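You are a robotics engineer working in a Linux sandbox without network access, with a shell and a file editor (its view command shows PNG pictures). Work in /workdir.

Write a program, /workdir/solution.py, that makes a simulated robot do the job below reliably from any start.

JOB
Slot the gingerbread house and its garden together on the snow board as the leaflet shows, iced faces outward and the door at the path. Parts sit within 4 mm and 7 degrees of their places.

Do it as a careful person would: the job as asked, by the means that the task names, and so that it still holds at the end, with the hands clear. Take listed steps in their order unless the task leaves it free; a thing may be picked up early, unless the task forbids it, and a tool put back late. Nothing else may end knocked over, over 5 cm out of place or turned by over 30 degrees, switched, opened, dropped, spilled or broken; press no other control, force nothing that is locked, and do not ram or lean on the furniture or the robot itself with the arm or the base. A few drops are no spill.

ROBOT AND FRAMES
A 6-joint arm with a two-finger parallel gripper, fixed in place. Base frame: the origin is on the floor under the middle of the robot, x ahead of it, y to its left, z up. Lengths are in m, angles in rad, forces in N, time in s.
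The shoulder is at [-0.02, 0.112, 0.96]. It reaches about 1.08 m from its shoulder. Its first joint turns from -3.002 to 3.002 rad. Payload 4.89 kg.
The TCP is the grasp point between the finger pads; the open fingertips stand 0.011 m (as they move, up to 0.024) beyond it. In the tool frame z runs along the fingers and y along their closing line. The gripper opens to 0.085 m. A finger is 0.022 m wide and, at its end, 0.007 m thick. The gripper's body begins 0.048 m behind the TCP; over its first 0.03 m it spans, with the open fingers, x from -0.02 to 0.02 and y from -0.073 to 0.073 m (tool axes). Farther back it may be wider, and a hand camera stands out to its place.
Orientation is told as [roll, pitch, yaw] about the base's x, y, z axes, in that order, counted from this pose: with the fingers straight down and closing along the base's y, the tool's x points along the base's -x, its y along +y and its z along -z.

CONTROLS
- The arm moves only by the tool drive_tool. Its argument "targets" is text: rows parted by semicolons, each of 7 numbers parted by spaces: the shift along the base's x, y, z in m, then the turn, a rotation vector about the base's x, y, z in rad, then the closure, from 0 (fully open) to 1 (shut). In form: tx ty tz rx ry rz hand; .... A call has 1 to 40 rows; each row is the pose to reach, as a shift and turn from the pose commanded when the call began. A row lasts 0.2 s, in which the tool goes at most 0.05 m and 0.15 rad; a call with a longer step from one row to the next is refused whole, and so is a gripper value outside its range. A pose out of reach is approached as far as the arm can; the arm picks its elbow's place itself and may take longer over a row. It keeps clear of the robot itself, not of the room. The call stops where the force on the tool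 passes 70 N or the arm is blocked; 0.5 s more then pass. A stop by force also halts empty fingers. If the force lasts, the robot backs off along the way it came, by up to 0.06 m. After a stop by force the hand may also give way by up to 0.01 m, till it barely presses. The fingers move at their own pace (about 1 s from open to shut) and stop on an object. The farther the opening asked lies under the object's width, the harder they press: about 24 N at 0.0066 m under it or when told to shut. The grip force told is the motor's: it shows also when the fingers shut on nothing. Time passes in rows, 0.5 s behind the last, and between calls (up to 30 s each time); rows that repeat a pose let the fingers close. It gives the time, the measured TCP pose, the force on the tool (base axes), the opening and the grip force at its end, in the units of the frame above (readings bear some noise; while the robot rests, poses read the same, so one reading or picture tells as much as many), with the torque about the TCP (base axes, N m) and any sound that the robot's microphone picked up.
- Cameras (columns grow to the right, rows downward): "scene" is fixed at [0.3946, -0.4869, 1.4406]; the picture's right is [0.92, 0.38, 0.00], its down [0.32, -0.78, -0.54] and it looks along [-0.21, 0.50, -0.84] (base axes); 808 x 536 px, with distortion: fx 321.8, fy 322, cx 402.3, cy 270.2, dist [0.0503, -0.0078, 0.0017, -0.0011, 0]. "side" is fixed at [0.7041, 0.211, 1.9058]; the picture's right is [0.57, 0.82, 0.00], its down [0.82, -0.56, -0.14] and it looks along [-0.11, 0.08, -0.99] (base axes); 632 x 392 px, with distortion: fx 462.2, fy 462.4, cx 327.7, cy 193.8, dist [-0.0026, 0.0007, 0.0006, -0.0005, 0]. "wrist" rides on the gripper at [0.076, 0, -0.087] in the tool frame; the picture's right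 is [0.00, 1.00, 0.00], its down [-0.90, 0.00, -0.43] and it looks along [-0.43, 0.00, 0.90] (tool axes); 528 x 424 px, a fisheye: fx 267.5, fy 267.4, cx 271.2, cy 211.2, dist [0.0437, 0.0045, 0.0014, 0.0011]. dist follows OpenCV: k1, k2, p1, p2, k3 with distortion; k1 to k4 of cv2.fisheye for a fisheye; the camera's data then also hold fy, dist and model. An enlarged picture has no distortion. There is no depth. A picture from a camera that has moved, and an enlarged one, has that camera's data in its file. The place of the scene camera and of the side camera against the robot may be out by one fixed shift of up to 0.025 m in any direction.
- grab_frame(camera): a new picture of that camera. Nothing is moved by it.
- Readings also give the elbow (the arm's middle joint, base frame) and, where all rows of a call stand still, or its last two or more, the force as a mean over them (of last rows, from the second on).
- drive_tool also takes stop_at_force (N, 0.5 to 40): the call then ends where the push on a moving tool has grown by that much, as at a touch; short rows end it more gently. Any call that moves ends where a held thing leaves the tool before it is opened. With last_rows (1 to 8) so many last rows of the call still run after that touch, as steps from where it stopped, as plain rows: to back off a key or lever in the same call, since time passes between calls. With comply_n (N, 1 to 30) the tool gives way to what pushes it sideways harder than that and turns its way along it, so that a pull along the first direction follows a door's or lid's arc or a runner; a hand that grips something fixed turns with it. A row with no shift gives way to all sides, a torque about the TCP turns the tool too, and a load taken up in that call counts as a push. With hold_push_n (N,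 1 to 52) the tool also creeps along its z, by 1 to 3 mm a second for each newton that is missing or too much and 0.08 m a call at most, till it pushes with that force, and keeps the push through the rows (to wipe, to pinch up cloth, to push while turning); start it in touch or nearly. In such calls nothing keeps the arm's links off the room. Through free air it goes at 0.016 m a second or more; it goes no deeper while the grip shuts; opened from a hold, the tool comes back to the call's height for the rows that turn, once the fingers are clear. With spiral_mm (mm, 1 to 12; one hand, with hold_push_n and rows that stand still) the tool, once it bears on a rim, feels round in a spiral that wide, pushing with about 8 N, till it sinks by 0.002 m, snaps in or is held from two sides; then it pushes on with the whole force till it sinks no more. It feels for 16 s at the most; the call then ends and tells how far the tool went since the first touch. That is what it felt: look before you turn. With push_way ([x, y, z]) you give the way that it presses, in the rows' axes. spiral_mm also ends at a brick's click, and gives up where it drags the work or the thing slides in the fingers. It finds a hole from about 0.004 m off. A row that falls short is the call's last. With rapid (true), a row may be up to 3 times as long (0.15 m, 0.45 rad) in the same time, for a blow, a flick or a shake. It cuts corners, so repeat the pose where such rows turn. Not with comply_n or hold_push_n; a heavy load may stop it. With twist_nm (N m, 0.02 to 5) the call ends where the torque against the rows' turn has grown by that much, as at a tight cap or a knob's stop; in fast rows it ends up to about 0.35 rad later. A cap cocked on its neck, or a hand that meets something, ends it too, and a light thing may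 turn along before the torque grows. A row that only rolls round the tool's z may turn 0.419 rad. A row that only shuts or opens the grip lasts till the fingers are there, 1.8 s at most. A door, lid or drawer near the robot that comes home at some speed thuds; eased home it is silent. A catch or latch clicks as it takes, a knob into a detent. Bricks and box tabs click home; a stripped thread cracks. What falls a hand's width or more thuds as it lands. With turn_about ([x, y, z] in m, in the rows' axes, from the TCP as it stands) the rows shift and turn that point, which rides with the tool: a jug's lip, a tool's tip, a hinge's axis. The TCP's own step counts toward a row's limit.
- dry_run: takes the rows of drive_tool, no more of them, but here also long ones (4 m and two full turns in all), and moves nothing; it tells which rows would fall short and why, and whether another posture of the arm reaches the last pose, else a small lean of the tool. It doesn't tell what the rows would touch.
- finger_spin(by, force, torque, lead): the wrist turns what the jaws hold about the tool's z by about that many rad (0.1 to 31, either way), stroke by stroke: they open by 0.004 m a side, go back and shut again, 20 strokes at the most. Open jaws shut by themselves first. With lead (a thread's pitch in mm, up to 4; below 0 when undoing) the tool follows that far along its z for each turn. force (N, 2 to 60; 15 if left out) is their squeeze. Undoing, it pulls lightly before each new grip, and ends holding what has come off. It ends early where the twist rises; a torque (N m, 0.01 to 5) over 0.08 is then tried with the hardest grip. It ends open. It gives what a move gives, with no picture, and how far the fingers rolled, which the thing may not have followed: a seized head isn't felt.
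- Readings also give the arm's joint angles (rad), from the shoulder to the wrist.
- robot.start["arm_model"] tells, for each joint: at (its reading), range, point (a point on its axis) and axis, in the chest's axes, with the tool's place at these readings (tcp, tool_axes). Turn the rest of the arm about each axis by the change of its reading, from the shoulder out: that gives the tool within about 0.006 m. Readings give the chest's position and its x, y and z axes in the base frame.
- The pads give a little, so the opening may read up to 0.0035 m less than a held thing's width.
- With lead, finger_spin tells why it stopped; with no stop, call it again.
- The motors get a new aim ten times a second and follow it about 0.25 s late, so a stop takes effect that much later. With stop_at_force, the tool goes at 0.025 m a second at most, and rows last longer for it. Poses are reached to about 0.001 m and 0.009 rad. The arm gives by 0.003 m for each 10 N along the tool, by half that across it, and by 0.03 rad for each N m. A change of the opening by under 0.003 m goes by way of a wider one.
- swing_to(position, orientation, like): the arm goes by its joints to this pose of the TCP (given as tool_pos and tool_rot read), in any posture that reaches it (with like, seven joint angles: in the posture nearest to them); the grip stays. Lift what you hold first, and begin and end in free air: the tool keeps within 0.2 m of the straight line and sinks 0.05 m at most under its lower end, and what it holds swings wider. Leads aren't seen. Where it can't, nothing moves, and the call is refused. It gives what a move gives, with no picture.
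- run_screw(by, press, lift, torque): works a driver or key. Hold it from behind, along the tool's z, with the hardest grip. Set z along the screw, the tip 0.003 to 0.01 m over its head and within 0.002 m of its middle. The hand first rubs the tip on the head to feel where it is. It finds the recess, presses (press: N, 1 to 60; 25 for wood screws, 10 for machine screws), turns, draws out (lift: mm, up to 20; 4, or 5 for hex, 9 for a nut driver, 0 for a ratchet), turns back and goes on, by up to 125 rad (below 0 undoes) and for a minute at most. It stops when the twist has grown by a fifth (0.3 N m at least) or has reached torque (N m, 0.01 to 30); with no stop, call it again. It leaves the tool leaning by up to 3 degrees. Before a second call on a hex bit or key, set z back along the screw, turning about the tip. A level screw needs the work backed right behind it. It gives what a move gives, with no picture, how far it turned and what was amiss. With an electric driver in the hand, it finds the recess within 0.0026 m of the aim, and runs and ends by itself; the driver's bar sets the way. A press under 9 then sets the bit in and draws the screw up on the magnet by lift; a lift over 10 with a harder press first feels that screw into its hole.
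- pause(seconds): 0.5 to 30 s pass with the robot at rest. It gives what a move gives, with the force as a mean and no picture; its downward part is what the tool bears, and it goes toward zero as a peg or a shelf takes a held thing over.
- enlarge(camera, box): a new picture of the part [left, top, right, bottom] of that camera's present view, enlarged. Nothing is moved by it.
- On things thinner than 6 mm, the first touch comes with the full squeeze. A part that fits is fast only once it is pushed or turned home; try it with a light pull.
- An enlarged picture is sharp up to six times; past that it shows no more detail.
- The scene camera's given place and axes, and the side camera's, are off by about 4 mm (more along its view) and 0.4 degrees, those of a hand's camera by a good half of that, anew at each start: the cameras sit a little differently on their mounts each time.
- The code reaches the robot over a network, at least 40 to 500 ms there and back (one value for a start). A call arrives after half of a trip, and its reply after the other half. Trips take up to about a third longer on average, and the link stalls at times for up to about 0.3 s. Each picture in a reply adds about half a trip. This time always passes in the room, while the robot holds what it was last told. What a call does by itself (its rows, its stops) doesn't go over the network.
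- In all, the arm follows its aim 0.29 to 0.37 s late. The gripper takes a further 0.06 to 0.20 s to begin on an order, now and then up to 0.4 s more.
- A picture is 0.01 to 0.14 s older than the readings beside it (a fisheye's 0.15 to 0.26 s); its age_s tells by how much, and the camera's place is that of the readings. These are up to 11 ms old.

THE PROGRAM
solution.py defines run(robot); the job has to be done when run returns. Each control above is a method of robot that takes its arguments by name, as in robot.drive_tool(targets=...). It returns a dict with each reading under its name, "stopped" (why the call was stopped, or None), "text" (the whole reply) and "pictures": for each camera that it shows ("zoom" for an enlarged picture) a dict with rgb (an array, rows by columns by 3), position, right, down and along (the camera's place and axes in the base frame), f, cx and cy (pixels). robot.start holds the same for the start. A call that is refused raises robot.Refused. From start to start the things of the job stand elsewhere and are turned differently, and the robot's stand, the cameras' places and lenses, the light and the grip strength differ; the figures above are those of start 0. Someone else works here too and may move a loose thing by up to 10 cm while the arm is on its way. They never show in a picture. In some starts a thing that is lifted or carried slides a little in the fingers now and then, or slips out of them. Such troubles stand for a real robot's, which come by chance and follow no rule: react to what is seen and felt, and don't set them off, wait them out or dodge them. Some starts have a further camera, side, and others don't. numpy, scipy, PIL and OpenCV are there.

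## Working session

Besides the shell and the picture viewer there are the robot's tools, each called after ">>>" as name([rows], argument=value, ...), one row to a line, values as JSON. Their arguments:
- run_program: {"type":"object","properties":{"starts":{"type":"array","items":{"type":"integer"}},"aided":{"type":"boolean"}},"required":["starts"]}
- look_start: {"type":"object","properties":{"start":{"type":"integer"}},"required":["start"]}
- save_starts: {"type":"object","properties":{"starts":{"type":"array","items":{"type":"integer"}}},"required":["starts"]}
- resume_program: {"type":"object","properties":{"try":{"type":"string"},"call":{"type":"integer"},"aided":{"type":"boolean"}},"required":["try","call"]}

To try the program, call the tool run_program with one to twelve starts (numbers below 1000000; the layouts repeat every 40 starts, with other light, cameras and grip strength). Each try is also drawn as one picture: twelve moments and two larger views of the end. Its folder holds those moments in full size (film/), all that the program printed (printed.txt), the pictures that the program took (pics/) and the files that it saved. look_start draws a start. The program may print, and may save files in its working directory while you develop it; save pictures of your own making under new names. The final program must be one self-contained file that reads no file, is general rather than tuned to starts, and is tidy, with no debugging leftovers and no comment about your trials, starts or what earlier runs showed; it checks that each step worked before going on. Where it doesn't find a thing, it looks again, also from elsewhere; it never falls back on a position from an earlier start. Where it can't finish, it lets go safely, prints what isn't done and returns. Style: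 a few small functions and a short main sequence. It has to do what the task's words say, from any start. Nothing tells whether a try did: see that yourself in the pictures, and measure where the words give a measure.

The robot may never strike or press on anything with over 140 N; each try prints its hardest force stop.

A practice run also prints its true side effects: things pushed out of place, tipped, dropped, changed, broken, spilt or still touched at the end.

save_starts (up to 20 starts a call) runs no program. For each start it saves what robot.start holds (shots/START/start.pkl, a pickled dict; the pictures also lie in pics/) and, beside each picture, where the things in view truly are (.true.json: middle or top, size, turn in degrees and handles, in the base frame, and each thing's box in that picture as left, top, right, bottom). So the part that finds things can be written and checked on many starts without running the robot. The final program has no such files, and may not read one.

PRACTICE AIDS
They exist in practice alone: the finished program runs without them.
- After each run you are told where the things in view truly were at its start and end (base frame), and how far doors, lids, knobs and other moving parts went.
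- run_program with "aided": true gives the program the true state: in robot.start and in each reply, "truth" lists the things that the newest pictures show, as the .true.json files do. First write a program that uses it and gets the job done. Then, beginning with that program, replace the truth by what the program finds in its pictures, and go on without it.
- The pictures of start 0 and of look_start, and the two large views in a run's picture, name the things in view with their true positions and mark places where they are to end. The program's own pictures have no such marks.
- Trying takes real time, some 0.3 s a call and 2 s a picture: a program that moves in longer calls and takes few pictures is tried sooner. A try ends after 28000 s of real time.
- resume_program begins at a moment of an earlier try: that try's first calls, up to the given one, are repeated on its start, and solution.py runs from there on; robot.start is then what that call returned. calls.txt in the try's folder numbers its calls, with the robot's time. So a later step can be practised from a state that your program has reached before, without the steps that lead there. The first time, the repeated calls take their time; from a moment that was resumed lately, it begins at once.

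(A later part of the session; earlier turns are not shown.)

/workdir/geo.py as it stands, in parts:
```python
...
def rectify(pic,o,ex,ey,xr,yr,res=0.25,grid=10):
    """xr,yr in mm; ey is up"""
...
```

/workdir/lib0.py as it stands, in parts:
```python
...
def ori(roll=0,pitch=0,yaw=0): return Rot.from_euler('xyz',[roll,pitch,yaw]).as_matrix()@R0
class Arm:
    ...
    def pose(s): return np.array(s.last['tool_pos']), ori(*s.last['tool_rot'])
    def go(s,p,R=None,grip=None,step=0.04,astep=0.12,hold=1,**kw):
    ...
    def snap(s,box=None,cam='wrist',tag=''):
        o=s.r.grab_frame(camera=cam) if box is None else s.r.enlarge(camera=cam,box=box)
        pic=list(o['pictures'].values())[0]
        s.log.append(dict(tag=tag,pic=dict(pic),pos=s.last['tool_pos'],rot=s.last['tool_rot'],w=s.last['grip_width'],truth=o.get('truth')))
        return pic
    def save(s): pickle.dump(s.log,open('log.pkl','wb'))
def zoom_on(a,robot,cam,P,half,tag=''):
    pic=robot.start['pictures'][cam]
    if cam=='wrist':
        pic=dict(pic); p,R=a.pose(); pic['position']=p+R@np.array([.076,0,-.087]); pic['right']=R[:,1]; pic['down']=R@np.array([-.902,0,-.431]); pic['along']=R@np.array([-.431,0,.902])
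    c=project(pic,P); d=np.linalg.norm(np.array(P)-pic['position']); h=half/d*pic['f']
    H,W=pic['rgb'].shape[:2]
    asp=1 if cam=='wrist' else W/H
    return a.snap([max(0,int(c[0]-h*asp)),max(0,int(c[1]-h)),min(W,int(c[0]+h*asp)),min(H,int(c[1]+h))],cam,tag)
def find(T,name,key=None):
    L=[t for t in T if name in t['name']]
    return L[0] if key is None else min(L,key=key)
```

```bash
cd /workdir; grep -v '^go' runs/008*/printed.txt | sed 's/  */ /g' | cut -c1-150 | head -88; grep -E '^(pointed|forked)' runs/008*/printed.txt
```

```text
S [0. 0. 0. 0. 0. 0.] t 4.0 [ 0.1 1.7 -0.2] [-0.002, 0.002, 0.0] [0.269, 0.508, 0.0, 1.567, 2.072, 1.571, 0.269] [-0.7, 0.5, -0.3]
S [0. 0. 0. 0. 0. 0.] t 5.2 [ 0.1 1.7 -0.2] [-0.002, 0.002, 0.0] [0.269, 0.508, 0.0, 1.567, 2.072, 1.571, 0.269] [-0.4, -0.5, 0.2]
S [0. 0. 0. 0. 0. 0.] t 6.3 [ 0.1 1.7 -0.2] [-0.002, 0.002, 0.0] [0.269, 0.508, 0.0, 1.567, 2.072, 1.571, 0.269] [-0.7, -0.5, -0.1]
S [0. 0. 0. 0. 0. 0.] t 7.5 [ 0.1 1.7 -0.2] [-0.002, 0.002, 0.0] [0.269, 0.508, 0.0, 1.567, 2.072, 1.571, 0.269] [-0.2, 0.0, -0.1]
S [0.3 0. 0. 0. 0. 0. ] t 8.7 [ 0.1 1.7 -0.2] [-0.002, 0.002, 0.0] [0.269, 0.508, 0.0, 1.567, 2.072, 1.571, 0.269] [0.3, -0.8, -0.8]
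S [0.3 0. 0. 0. 0. 0. ] t 9.8 [ 1.2 1. -0.3] [-0.002, 0.003, 0.0] [0.267, 0.508, 0.0, 1.566, 2.072, 1.571, 0.269] [0.5, 0.3, -0.3]
S [0.3 0. 0. 0. 0. 0. ] t 11.0 [ 1.4 0.5 -0.2] [-0.002, 0.002, 0.0] [0.267, 0.508, 0.0, 1.566, 2.072, 1.571, 0.267] [-0.2, 0.2, -0.3]
S [0.3 0. 0. 0. 0. 0. ] t 12.1 [ 1.4 0.5 -0.2] [-0.002, 0.002, 0.0] [0.267, 0.508, 0.0, 1.566, 2.072, 1.571, 0.267] [0.2, 0.5, -0.1]
S [0.3 0. 0. 0. 0. 0. ] t 13.3 [ 1.4 0.5 -0.2] [-0.002, 0.002, 0.0] [0.267, 0.508, 0.0, 1.566, 2.072, 1.571, 0.267] [-1.3, -0.4, -0.6]
S [0.3 0. 0. 0. 0. 0. ] t 14.4 [ 1.4 0.5 -0.2] [-0.002, 0.002, 0.0] [0.267, 0.508, 0.0, 1.566, 2.072, 1.571, 0.267] [0.1, -2.0, 0.1]
S [0.3 0. 0. 0. 0. 0. ] t 15.6 [ 2.3 -0.3 -0.1] [-0.002, 0.003, 0.0] [0.265, 0.51, 0.0, 1.564, 2.07, 1.571, 0.267] [0.0, 0.3, -0.8]
S [-0.3 0. 0. 0. 0. 0. ] t 16.7 [ 2. -0.1 0.1] [-0.002, 0.002, 0.0] [0.265, 0.51, 0.0, 1.564, 2.07, 1.571, 0.267] [0.7, 0.8, -0.2]
S [-0.3 0. 0. 0. 0. 0. ] t 17.9 [ 2. -0.1 0.1] [-0.002, 0.002, 0.0] [0.265, 0.51, 0.0, 1.564, 2.07, 1.571, 0.267] [0.3, 0.3, 0.0]
S [-0.3 0. 0. 0. 0. 0. ] t 19.0 [ 2. -0.1 0.1] [-0.002, 0.002, 0.0] [0.265, 0.51, 0.0, 1.564, 2.07, 1.571, 0.267] [-0.4, 1.0, -0.9]
S [-0.3 0. 0. 0. 0. 0. ] t 20.2 [ 1.2 -0.2 0.1] [-0.002, 0.002, 0.0] [0.265, 0.508, 0.0, 1.567, 2.072, 1.571, 0.267] [0.0, -0.7, -0.3]
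S [-0.3 0. 0. 0. 0. 0. ] t 21.4 [ 1.2 -0.2 0.1] [-0.002, 0.002, 0.0] [0.265, 0.508, 0.0, 1.567, 2.072, 1.571, 0.267] [0.2, 0.9, 0.2]
S [-0.3 0. 0. 0. 0. 0. ] t 22.5 [-0.2 0.5 0.2] [-0.002, 0.002, 0.0] [0.267, 0.504, 0.0, 1.571, 2.073, 1.571, 0.267] [0.7, 0.2, 0.1]
S [-0.3 0. 0. 0. 0. 0. ] t 23.7 [-0.3 0.5 0.2] [-0.002, 0.002, 0.0] [0.267, 0.504, 0.0, 1.571, 2.073, 1.571, 0.267] [0.6, -0.1, -0.2]
S [0. 0.3 0. 0. 0. 0. ] t 24.8 [-0.3 0.4 0.2] [-0.002, 0.002, 0.0] [0.267, 0.504, 0.0, 1.571, 2.073, 1.571, 0.267] [0.1, 0.1, 0.9]
S [0. 0.3 0. 0. 0. 0. ] t 26.0 [-0.3 0.4 0.2] [-0.002, 0.002, 0.0] [0.267, 0.504, 0.0, 1.571, 2.073, 1.571, 0.267] [-0.3, 0.8, -1.1]
S [0. 0.3 0. 0. 0. 0. ] t 27.1 [ 0.2 1.5 -0.1] [-0.002, 0.002, 0.0] [0.269, 0.508, 0.0, 1.567, 2.072, 1.571, 0.269] [-0.1, 0.6, 0.0]
S [0. 0.3 0. 0. 0. 0. ] t 28.3 [ 0.3 1.5 -0.1] [-0.002, 0.002, 0.0] [0.269, 0.508, 0.0, 1.567, 2.072, 1.571, 0.269] [-1.1, 0.9, -0.3]
S [0. 0.3 0. 0. 0. 0. ] t 29.4 [ 0.3 1.5 -0.1] [-0.002, 0.002, 0.0] [0.269, 0.508, 0.0, 1.567, 2.072, 1.571, 0.269] [0.2, 0.6, -0.8]
S [0. 0.3 0. 0. 0. 0. ] t 30.6 [0. 2.5 0. ] [-0.002, 0.002, 0.0] [0.271, 0.508, 0.0, 1.567, 2.072, 1.571, 0.271] [0.1, -0.7, 0.0]
S [0. 0.3 0. 0. 0. 0. ] t 31.8 [ 0. 2.5 -0.1] [-0.002, 0.002, 0.0] [0.271, 0.508, 0.0, 1.567, 2.072, 1.571, 0.271] [0.0, 0.5, 0.1]
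S [ 0. -0.3 0. 0. 0. 0. ] t 32.9 [0.5 1.5 0.1] [-0.002, 0.002, 0.0] [0.269, 0.508, 0.0, 1.567, 2.072, 1.571, 0.269] [-0.6, -0.9, 0.6]
S [ 0. -0.3 0. 0. 0. 0. ] t 34.1 [0.5 1.5 0.1] [-0.002, 0.002, 0.0] [0.269, 0.508, 0.0, 1.567, 2.072, 1.571, 0.269] [-0.4, -0.5, 0.0]
S [ 0. -0.3 0. 0. 0. 0. ] t 35.2 [0.4 1.5 0.1] [-0.002, 0.002, 0.0] [0.269, 0.508, 0.0, 1.567, 2.072, 1.571, 0.269] [1.2, 0.1, -0.1]
S [ 0. -0.3 0. 0. 0. 0. ] t 36.4 [0.4 1.5 0.1] [-0.002, 0.002, 0.0] [0.269, 0.508, 0.0, 1.567, 2.072, 1.571, 0.269] [-0.7, -0.4, 0.1]
S [ 0. -0.3 0. 0. 0. 0. ] t 37.5 [0.7 0.6 0.1] [-0.002, 0.002, 0.0] [0.267, 0.508, 0.0, 1.567, 2.072, 1.571, 0.269] [0.0, 0.2, -0.5]
S [ 0. -0.3 0. 0. 0. 0. ] t 38.7 [0.7 0.6 0.1] [-0.002, 0.002, 0.0] [0.267, 0.508, 0.0, 1.567, 2.072, 1.571, 0.269] [-0.1, 0.2, 0.5]
S [ 0. -0.3 0. 0. 0. 0. ] t 39.9 [0.7 0.6 0.1] [-0.002, 0.002, 0.0] [0.267, 0.508, 0.0, 1.567, 2.072, 1.571, 0.269] [-0.2, -0.2, 0.6]
S [0. 0. 0.3 0. 0. 0. ] t 41.0 [0.7 0.6 0.1] [-0.002, 0.002, 0.0] [0.267, 0.508, 0.0, 1.567, 2.072, 1.571, 0.269] [1.3, -0.1, 0.6]
S [0. 0. 0.3 0. 0. 0. ] t 42.2 [0.7 0.7 1.2] [-0.002, 0.002, 0.0] [0.267, 0.506, 0.0, 1.566, 2.07, 1.571, 0.269] [-0.7, -0.7, 0.1]
S [0. 0. 0.3 0. 0. 0. ] t 43.4 [0. 0.4 1.3] [0.0, 0.002, 0.0] [0.267, 0.504, 0.0, 1.569, 2.07, 1.571, 0.267] [0.2, 0.6, 0.2]
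S [0. 0. 0.3 0. 0. 0. ] t 44.5 [0. 0.5 1.1] [-0.002, 0.002, 0.0] [0.267, 0.504, 0.0, 1.569, 2.07, 1.571, 0.269] [0.3, 0.4, 0.7]
S [0. 0. 0.3 0. 0. 0. ] t 45.6 [0. 0.5 1.2] [-0.002, 0.002, 0.0] [0.267, 0.504, 0.0, 1.569, 2.07, 1.571, 0.269] [-0.2, -0.4, 0.4]
S [0. 0. 0.3 0. 0. 0. ] t 46.8 [0.1 0.4 1.7] [-0.002, 0.002, 0.0] [0.267, 0.504, 0.0, 1.567, 2.068, 1.571, 0.269] [0.4, -0.7, 0.7]
S [0. 0. 0.3 0. 0. 0. ] t 48.0 [0.1 0.4 1.7] [-0.002, 0.002, 0.0] [0.267, 0.504, 0.0, 1.567, 2.068, 1.571, 0.269] [0.3, 0.5, 1.0]
S [ 0. 0. -0.3 0. 0. 0. ] t 49.1 [0.1 0.4 1.7] [-0.002, 0.002, 0.0] [0.267, 0.504, 0.0, 1.567, 2.068, 1.571, 0.269] [0.2, -0.3, -0.4]
S [ 0. 0. -0.3 0. 0. 0. ] t 50.3 [0.1 0.4 1.8] [-0.002, 0.002, 0.0] [0.267, 0.504, 0.0, 1.567, 2.068, 1.571, 0.269] [0.2, 0.5, 0.4]
S [ 0. 0. -0.3 0. 0. 0. ] t 51.4 [0.2 0.5 0.8] [-0.002, 0.002, 0.0] [0.267, 0.504, 0.0, 1.569, 2.07, 1.571, 0.269] [-0.9, 0.0, -0.4]
S [ 0. 0. -0.3 0. 0. 0. ] t 52.6 [0.2 0.5 0.8] [-0.002, 0.002, 0.0] [0.267, 0.504, 0.0, 1.569, 2.07, 1.571, 0.269] [0.6, 0.5, -0.4]
S [ 0. 0. -0.3 0. 0. 0. ] t 53.8 [0.2 0.5 0.7] [-0.002, 0.002, 0.0] [0.267, 0.504, 0.0, 1.569, 2.07, 1.571, 0.269] [-0.4, -0.5, -0.2]
S [ 0. 0. -0.3 0. 0. 0. ] t 54.9 [0.2 0.5 0.8] [-0.002, 0.002, 0.0] [0.267, 0.504, 0.0, 1.569, 2.07, 1.571, 0.269] [0.3, -0.6, -0.1]
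S [ 0. 0. -0.3 0. 0. 0. ] t 56.1 [0.2 0.3 0.1] [-0.002, 0.002, 0.0] [0.267, 0.506, 0.0, 1.569, 2.073, 1.571, 0.269] [-0.2, 0.2, -0.2]
S [0. 0. 0. 0. 0. 2.] t 57.2 [0.2 0.3 0. ] [-0.002, 0.002, 0.0] [0.267, 0.506, 0.0, 1.569, 2.073, 1.571, 0.269] [-0.2, -0.3, 0.0]
S [0. 0. 0. 0. 0. 2.] t 58.4 [0.2 0.3 0. ] [-0.002, 0.002, 0.0] [0.267, 0.506, 0.0, 1.569, 2.073, 1.571, 0.269] [0.0, -0.3, -1.0]
S [0. 0. 0. 0. 0. 2.] t 59.5 [0.2 0.3 0. ] [-0.002, 0.002, 0.008] [0.267, 0.506, 0.0, 1.569, 2.073, 1.571, 0.26] [-0.1, -0.5, 0.2]
S [0. 0. 0. 0. 0. 2.] t 60.7 [0.2 0.3 0.1] [-0.002, 0.002, 0.008] [0.267, 0.506, 0.0, 1.569, 2.073, 1.571, 0.26] [-0.2, -1.0, 0.2]
S [0. 0. 0. 0. 0. 2.] t 61.9 [-0.9 -0.2 0.7] [-0.002, 0.002, 0.008] [0.267, 0.503, 0.0, 1.573, 2.072, 1.571, 0.258] [0.2, -0.1, 0.3]
S [0. 0. 0. 0. 0. 2.] t 63.0 [0.1 0.4 0.9] [-0.002, 0.003, 0.008] [0.267, 0.504, 0.0, 1.569, 2.07, 1.571, 0.26] [-0.4, 0.2, -0.2]
S [0. 0. 0. 0. 0. 2.] t 64.2 [0.1 0.5 0.9] [-0.002, 0.003, 0.017] [0.267, 0.504, 0.0, 1.569, 2.07, 1.571, 0.25] [-0.8, 0.8, -0.7]
S [ 0. 0. 0. 0. 0. -2.] t 65.3 [0.2 0.4 0. ] [-0.002, 0.002, 0.017] [0.267, 0.506, 0.0, 1.569, 2.073, 1.571, 0.251] [-0.8, 0.6, 0.3]
S [ 0. 0. 0. 0. 0. -2.] t 66.5 [0.1 0.4 0. ] [-0.002, 0.004, 0.007] [0.267, 0.506, 0.0, 1.569, 2.072, 1.571, 0.26] [0.4, 0.4, 0.2]
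S [ 0. 0. 0. 0. 0. -2.] t 67.6 [0.1 0.4 0. ] [-0.002, 0.004, 0.009] [0.267, 0.506, 0.0, 1.569, 2.072, 1.571, 0.26] [0.4, 0.8, 0.6]
S [ 0. 0. 0. 0. 0. -2.] t 68.8 [0.1 0.4 0. ] [-0.002, 0.004, 0.009] [0.267, 0.506, 0.0, 1.569, 2.072, 1.571, 0.26] [0.4, -0.1, -0.4]
S [ 0. 0. 0. 0. 0. -2.] t 70.0 [0.1 0.4 0. ] [-0.002, 0.004, 0.009] [0.267, 0.506, 0.0, 1.569, 2.072, 1.571, 0.26] [-0.5, -0.9, -0.5]
S [ 0. 0. 0. 0. 0. -2.] t 71.1 [0.1 0.4 0. ] [-0.002, 0.004, 0.009] [0.267, 0.506, 0.0, 1.569, 2.072, 1.571, 0.26] [0.4, -0.4, -0.5]
S [ 0. 0. 0. 0. 0. -2.] t 72.3 [ 0.3 -0.2 -0.1] [-0.002, 0.003, 0.0] [0.267, 0.506, 0.0, 1.569, 2.073, 1.571, 0.267] [0.1, 0.6, 0.1]
S [0. 0. 0. 2. 0. 0.] t 73.4 [ 0.3 -0.2 -0.1] [-0.002, 0.003, 0.0] [0.267, 0.506, 0.0, 1.569, 2.073, 1.571, 0.267] [0.1, -0.1, 0.5]
S [0. 0. 0. 2. 0. 0.] t 74.6 [ 0.3 -0.2 -0.1] [-0.002, 0.003, 0.0] [0.267, 0.506, 0.0, 1.569, 2.073, 1.571, 0.267] [-0.6, 0.1, -0.3]
S [0. 0. 0. 2. 0. 0.] t 75.8 [ 0.3 -0.2 -0.1] [-0.002, 0.003, 0.0] [0.267, 0.506, 0.0, 1.569, 2.073, 1.571, 0.267] [-0.1, -0.6, -0.4]
S [0. 0. 0. 2. 0. 0.] t 76.9 [0.1 0.7 0.1] [0.01, -0.002, 0.0] [0.264, 0.503, 0.0, 1.578, 2.084, 1.562, 0.265] [0.4, -0.1, 1.0]
S [0. 0. 0. 2. 0. 0.] t 78.0 [0.2 0.4 0. ] [0.01, -0.002, 0.0] [0.264, 0.503, 0.0, 1.578, 2.084, 1.562, 0.264] [0.4, -0.6, 0.0]
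S [0. 0. 0. 2. 0. 0.] t 79.2 [0.2 0.4 0. ] [0.01, -0.002, 0.0] [0.264, 0.503, 0.0, 1.578, 2.084, 1.562, 0.264] [-0.3, -0.5, 0.1]
S [0. 0. 0. 2. 0. 0.] t 80.3 [0.2 0.4 0. ] [0.01, -0.002, 0.0] [0.264, 0.503, 0.0, 1.578, 2.084, 1.562, 0.264] [-0.5, 0.3, -0.5]
S [ 0. 0. 0. -2. 0. 0.] t 81.5 [0.2 0.4 0. ] [0.01, -0.002, 0.0] [0.264, 0.503, 0.0, 1.578, 2.084, 1.562, 0.264] [-0.4, 0.2, -0.8]
S [ 0. 0. 0. -2. 0. 0.] t 82.7 [0.2 0.4 0. ] [0.01, -0.002, 0.0] [0.264, 0.503, 0.0, 1.578, 2.084, 1.562, 0.264] [0.2, -0.1, -0.2]
S [ 0. 0. 0. -2. 0. 0.] t 83.8 [0.2 0.4 0. ] [0.01, -0.002, 0.0] [0.264, 0.503, 0.0, 1.578, 2.084, 1.562, 0.264] [-1.1, -0.4, 0.4]
S [ 0. 0. 0. -2. 0. 0.] t 85.0 [0.2 0.4 0. ] [0.01, -0.002, 0.0] [0.264, 0.503, 0.0, 1.578, 2.084, 1.562, 0.264] [0.2, 0.1, -0.3]
S [ 0. 0. 0. -2. 0. 0.] t 86.1 [0.2 0.4 0. ] [0.01, -0.002, 0.0] [0.264, 0.503, 0.0, 1.578, 2.084, 1.562, 0.264] [0.4, -0.1, 0.1]
S [ 0. 0. 0. -2. 0. 0.] t 87.3 [-0.5 -0.7 0.1] [-0.002, 0.004, 0.0] [0.265, 0.504, 0.0, 1.573, 2.073, 1.571, 0.267] [-0.2, 0.0, -0.2]
S [ 0. 0. 0. -2. 0. 0.] t 88.4 [ 0.4 -0.2 0.1] [-0.002, 0.004, 0.0] [0.267, 0.506, 0.0, 1.569, 2.072, 1.571, 0.267] [-0.1, -0.6, 0.2]
S [ 0. 0. 20. 0. 0. 0.] t 89.6 [-0.2 -0.5 20.5] [0.0, 0.002, 0.0] [0.265, 0.482, 0.0, 1.548, 2.03, 1.571, 0.267] [-0.4, 0.6, 0.0]
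S [0. 0. 0. 0. 0. 0.] t 90.8 [-0.3 -0.5 20.1] [-0.002, 0.004, 0.0] [0.265, 0.483, 0.0, 1.548, 2.028, 1.571, 0.267] [-0.6, 1.2, 0.0]
S [ 0. 0. -20. 0. 0. 0.] t 91.9 [-0.4 -0.4 0.8] [-0.002, 0.004, 0.0] [0.265, 0.504, 0.0, 1.571, 2.07, 1.571, 0.267] [-1.1, -0.3, -0.5]
S [0. 0. 0. 0. 0. 0.] t 93.1 [-0.4 -0.4 0.9] [-0.002, 0.004, 0.0] [0.265, 0.503, 0.0, 1.571, 2.072, 1.571, 0.267] [-0.3, -0.2, -1.1]
S [ 0. 0. 20. 0. 0. 0.] t 94.2 [ 0.4 -0.3 19.6] [0.0, 0.002, 0.0] [0.267, 0.483, 0.0, 1.548, 2.03, 1.571, 0.267] [0.4, -0.4, 1.0]
S [0. 0. 0. 0. 0. 0.] t 95.4 [ 0.2 -0.4 19.6] [-0.002, 0.004, 0.0] [0.265, 0.483, 0.0, 1.548, 2.028, 1.571, 0.267] [-0.2, -0.3, -0.8]
S [ 0. 0. -20. 0. 0. 0.] t 96.6 [ 1. 0.1 -0.4] [-0.002, 0.004, 0.0] [0.267, 0.508, 0.0, 1.566, 2.072, 1.571, 0.267] [0.9, 0.1, 0.2]
S [0. 0. 0. 0. 0. 0.] t 97.7 [ 1. 0.1 -0.3] [-0.002, 0.004, 0.0] [0.267, 0.508, 0.0, 1.567, 2.072, 1.571, 0.267] [0.1, 0.3, -0.1]
S [ 0. 0. 20. 0. 0. 0.] t 98.9 [ 0.7 0. 19.8] [0.0, 0.002, 0.0] [0.265, 0.483, 0.0, 1.546, 2.03, 1.571, 0.267] [0.1, 0.0, 0.6]
S [0. 0. 0. 0. 0. 0.] t 100.0 [ 0.6 0. 19.5] [-0.002, 0.004, 0.0] [0.267, 0.485, 0.0, 1.546, 2.028, 1.571, 0.267] [-0.5, -0.4, -0.7]
S [ 0. 0. -20. 0. 0. 0.] t 101.3 [ 0. -0.2 0. ] [-0.002, 0.004, 0.0] [0.267, 0.506, 0.0, 1.569, 2.072, 1.571, 0.267] [-0.3, -0.5, -0.2]
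S [0. 0. 0. 0. 0. 0.] t 102.5 [ 0. -0.1 0.1] [-0.002, 0.004, 0.0] [0.267, 0.506, 0.0, 1.571, 2.073, 1.571, 0.267] [-0.3, 0.0, -0.7]
S [0. 0. 0. 0. 0. 0.] t 113.6 [ -19.2 -236.6 -75.4] [0.0, 0.0, -1.497] [-0.126, 0.442, 0.0, 1.916, 2.356, 1.571, 1.374] [-0.5, 0.4, -0.7]
S [0. 0. 0. 0. 0. 0.] t 115.0 [ -19.3 -236.6 -75.4] [-0.002, 0.0, -1.497] [-0.126, 0.442, 0.0, 1.915, 2.356, 1.571, 1.374] [-0.1, -0.4, 0.4]
pointed 6 0.0073 1.0 0.0073 0.8 [[0.63, 0.063, 0.785]] 
pointed 5 0.007 6.8 0.007 6.7 [[0.63, 0.063, 0.785]] 
pointed 4 0.0078 9.7 0.0078 9.6 [[6.801, 3.8, -59.96]]  crash
pointed 3 0.002 0.0 0.002 0.0 [[6.801, 3.8, -59.96]] 
pointed 2 0.0023 0.0 0.0023 0.0 [[6.801, 3.8, -59.96]] 
pointed 1 0.0 17.4 0.0 17.3 [[6.801, 3.8, -59.96]] 
forked 6 0.0069 2.7 0.0069 2.5 [[0.639, 0.536, 0.784]] 
forked 5 0.0077 8.0 0.0077 7.7 [[5.8, 3.8, -59.962]]  crash
forked 4 0.0048 0.2 0.0048 0.0 [[5.8, 3.8, -59.962]] 
forked 3 0.004 0.1 0.004 0.0 [[5.8, 3.8, -59.962]] 
forked 2 0.0011 0.0 0.0011 0.0 [[5.8, 3.8, -59.962]] 
forked 1 0.0 17.9 0.0 17.5 [[5.8, 3.8, -59.962]] 
```

```bash
cd /workdir
sed -i "s/^        print('go'.*/        if s.last['stopped']: print('go',np.round(p,4),s.last['stopped'])/" lib0.py
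cat lib0.py geo.py > solution.py; cat >> solution.py <<'E'
def camat(a,P,yaw,h,tilt=0.):
    R=ori(0,.445-tilt,yaw); along=R@np.array([-.431,0,.902])
    c=np.array(P)-along*h
    a.go(c-R@np.array([.076,0,-.087]),R,hold=3)
def run(robot):
    a=Arm(robot); T=robot.start['truth']
    for yaw,h,tilt in ((0,.3,0),(1.57,.22,.445),(-1.57,.22,.445),(0,.2,.445),(-.8,.25,0),(2.6,.3,.3)):
        camat(a,[.64,.3,.756],yaw,h,tilt); a.snap(tag='board'); zoom_on(a,robot,'wrist',[.64,.3,.756],.13,'board')
    for name,h,half in (('roof',.18,.08),('lolli',.17,.035),('pepper',.18,.065)):
        t=find(T,name,lambda t:t['centre'][0]); P=np.array(t['centre'])
        a.go([*a.pose()[0][:2],1.0]); a.go([*P[:2],1.0],ori())
        y=np.radians(t['yaw']); y=(y+np.pi/2)%np.pi-np.pi/2
        camat(a,P,y,h); zoom_on(a,robot,'wrist',P,half,name)
        camat(a,P,y,h,.9); zoom_on(a,robot,'wrist',P,half,name)
        a.go([*P[:2],1.0],ori())
        y=(y+np.pi)%np.pi-np.pi/2
        camat(a,P,y,h,.9); zoom_on(a,robot,'wrist',P,half,name)
    for P in ([.665,.536,.756],[.654,.065,.756]):
        a.go([*a.pose()[0][:2],1.0]); a.go([*P[:2],1.0],ori())
        for yaw,h,tilt in ((0,.28,.2),(-1.57,.26,.3),(1.57,.26,.3)):
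            camat(a,P,yaw,h,tilt); zoom_on(a,robot,'wrist',P,.11,'rack')
    C=robot.start['pictures']['scene']['position']
    P=np.array([0.45,-0.1,1.02])
    v=C-(P-[0,0,.05]); el=np.arctan2(v[2],np.hypot(v[0],v[1])); az=np.arctan2(v[1],v[0])
    Rs=ori(-el,0,az+np.pi/2)
    for name,dz in (('pointed',.004),('forked',.006)):
        t=find(T,name,lambda t:t['centre'][1])
        R=ori(0,0,np.radians(t['yaw']))
        g=np.array([t['centre'][0],t['centre'][1],t['foot_top_z'][1]+dz])
        a.go([*a.pose()[0][:2],0.98],grip=.8); a.go([*g[:2],0.98],R)
        a.go(g+[0,0,.04],R); a.go(g+[0,0,.04],R)
        a.go(g,R)
        a.go(g,R,grip=1-6/85,hold=4); print(a.last['gripper_force'])
        a.go(g+[0,0,.02],R,step=.01); a.go([*g[:2],1.0],R)
        a.go(P,Rs); a.go(P,Rs); print(a.last['gripper_force'])
        zoom_on(a,robot,'scene',P+Rs[:,2]*(t['size'][2]/2+dz),t['size'][2]/2+.02,name+' face')
        zoom_on(a,robot,'wrist',P+Rs[:,2]*(t['size'][2]/2+dz),t['size'][2]/2+.02,name+' edge')
        a.go([*g[:2],1.0],R); a.go(g+[0,0,.02],R); a.go(g+[0,0,.02],R)
        a.go(g,R,stop_at_force=3,step=.001)
        a.go(a.pose()[0],R,grip=.8,hold=3)
        a.go([*g[:2],0.98],R)
    a.save()
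E
```

```text
(no output)
```

>>> run_program(starts=[0], aided=true)

```text
start 0: the program ran to its end; ended at 201 s after 97 calls; force stops 0; side effects: none; picture: runs/009_start0/film.png
truly, at the start (base frame, m): gingerbread side wall middle [0.69, 0.536, 0.782], turned -90.0 degrees; gingerbread door gable middle [0.74, 0.537, 0.801], turned -90.0 degrees; gingerbread roof panel middle [0.587, 0.762, 0.752], turned 35.0 degrees; gingerbread fence middle [0.59, 0.536, 0.767], turned -90.0 degrees; forked fir half middle [0.64, 0.536, 0.783], turned -90.0 degrees; red lollipop middle [0.504, 0.516, 0.746], turned 148.0 degrees; gingerbread side wall middle [0.679, 0.067, 0.782], turned -86.0 degrees; gingerbread window gable middle [0.729, 0.07, 0.801], turned -86.0 degrees; gingerbread roof panel middle [0.678, -0.165, 0.752], turned 33.0 degrees; gingerbread fence middle [0.58, 0.06, 0.767], turned -86.0 degrees; pointed fir half middle [0.63, 0.063, 0.785], turned -86.0 degrees; red lollipop middle [0.652, -0.027, 0.746], turned -152.0 degrees; peppermint stick middle [0.559, -0.127, 0.754], turned -13.0 degrees; grooved snow board middle [0.64, 0.3, 0.748], turned -90.0 degrees; biscuit rack middle [0.665, 0.536, 0.748], turned -90.0 degrees
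truly, at the end (base frame, m): gingerbread side wall middle [0.69, 0.536, 0.782], turned -90.0 degrees; gingerbread door gable middle [0.74, 0.537, 0.801], turned -90.0 degrees; gingerbread roof panel middle [0.587, 0.762, 0.752], turned 35.0 degrees; gingerbread fence middle [0.59, 0.536, 0.767], turned -90.0 degrees; forked fir half middle [0.64, 0.537, 0.783], turned -90.0 degrees; red lollipop middle [0.504, 0.516, 0.746], turned 148.0 degrees; gingerbread side wall middle [0.679, 0.067, 0.782], turned -86.0 degrees; gingerbread window gable middle [0.729, 0.07, 0.801], turned -86.0 degrees; gingerbread roof panel middle [0.678, -0.165, 0.752], turned 33.0 degrees; gingerbread fence middle [0.58, 0.06, 0.767], turned -86.0 degrees; pointed fir half middle [0.63, 0.063, 0.785], turned -86.0 degrees; red lollipop middle [0.652, -0.027, 0.746], turned -152.0 degrees; peppermint stick middle [0.559, -0.127, 0.754], turned -13.0 degrees; biscuit rack middle [0.665, 0.536, 0.748], turned -90.0 degrees; grooved snow board middle [0.64, 0.3, 0.748], turned -90.0 degrees; leaflet middle [0.944, 0.376, 0.873], turned -82.0 degrees
1.7
1.7
2.5
1.9
```

```bash
cd /workdir; cat > t1.py <<'E'
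import pickle,cv2,numpy as np
from geo import *; from lib0 import ori
L=pickle.load(open('runs/009_start0/log.pkl','rb'))
ims=[e['pic']['rgb'][:,:,::-1] for e in L if e['tag'] in('roof','lolli','pepper')]
cv2.imwrite('tmp_n.png',np.vstack([np.hstack([cv2.resize(x,(528,528)) for x in ims[i:i+3]]) for i in (0,3,6)]))
ims=[]
for e in L:
    if 'face' in e['tag']:
        R=ori(*e['rot']); p=np.array(e['pos'])
        ims.append(rectify(e['pic'],p,R[:,0],-R[:,2],(-50,40),(-100,0),0.15))
    if 'edge' in e['tag']: ims.append(cv2.resize(e['pic']['rgb'][:,:,::-1],(667,667))[:,200:467])
cv2.imwrite('tmp_m.png',np.hstack(ims))
E
python3 t1.py
```

```text
(no output)
```

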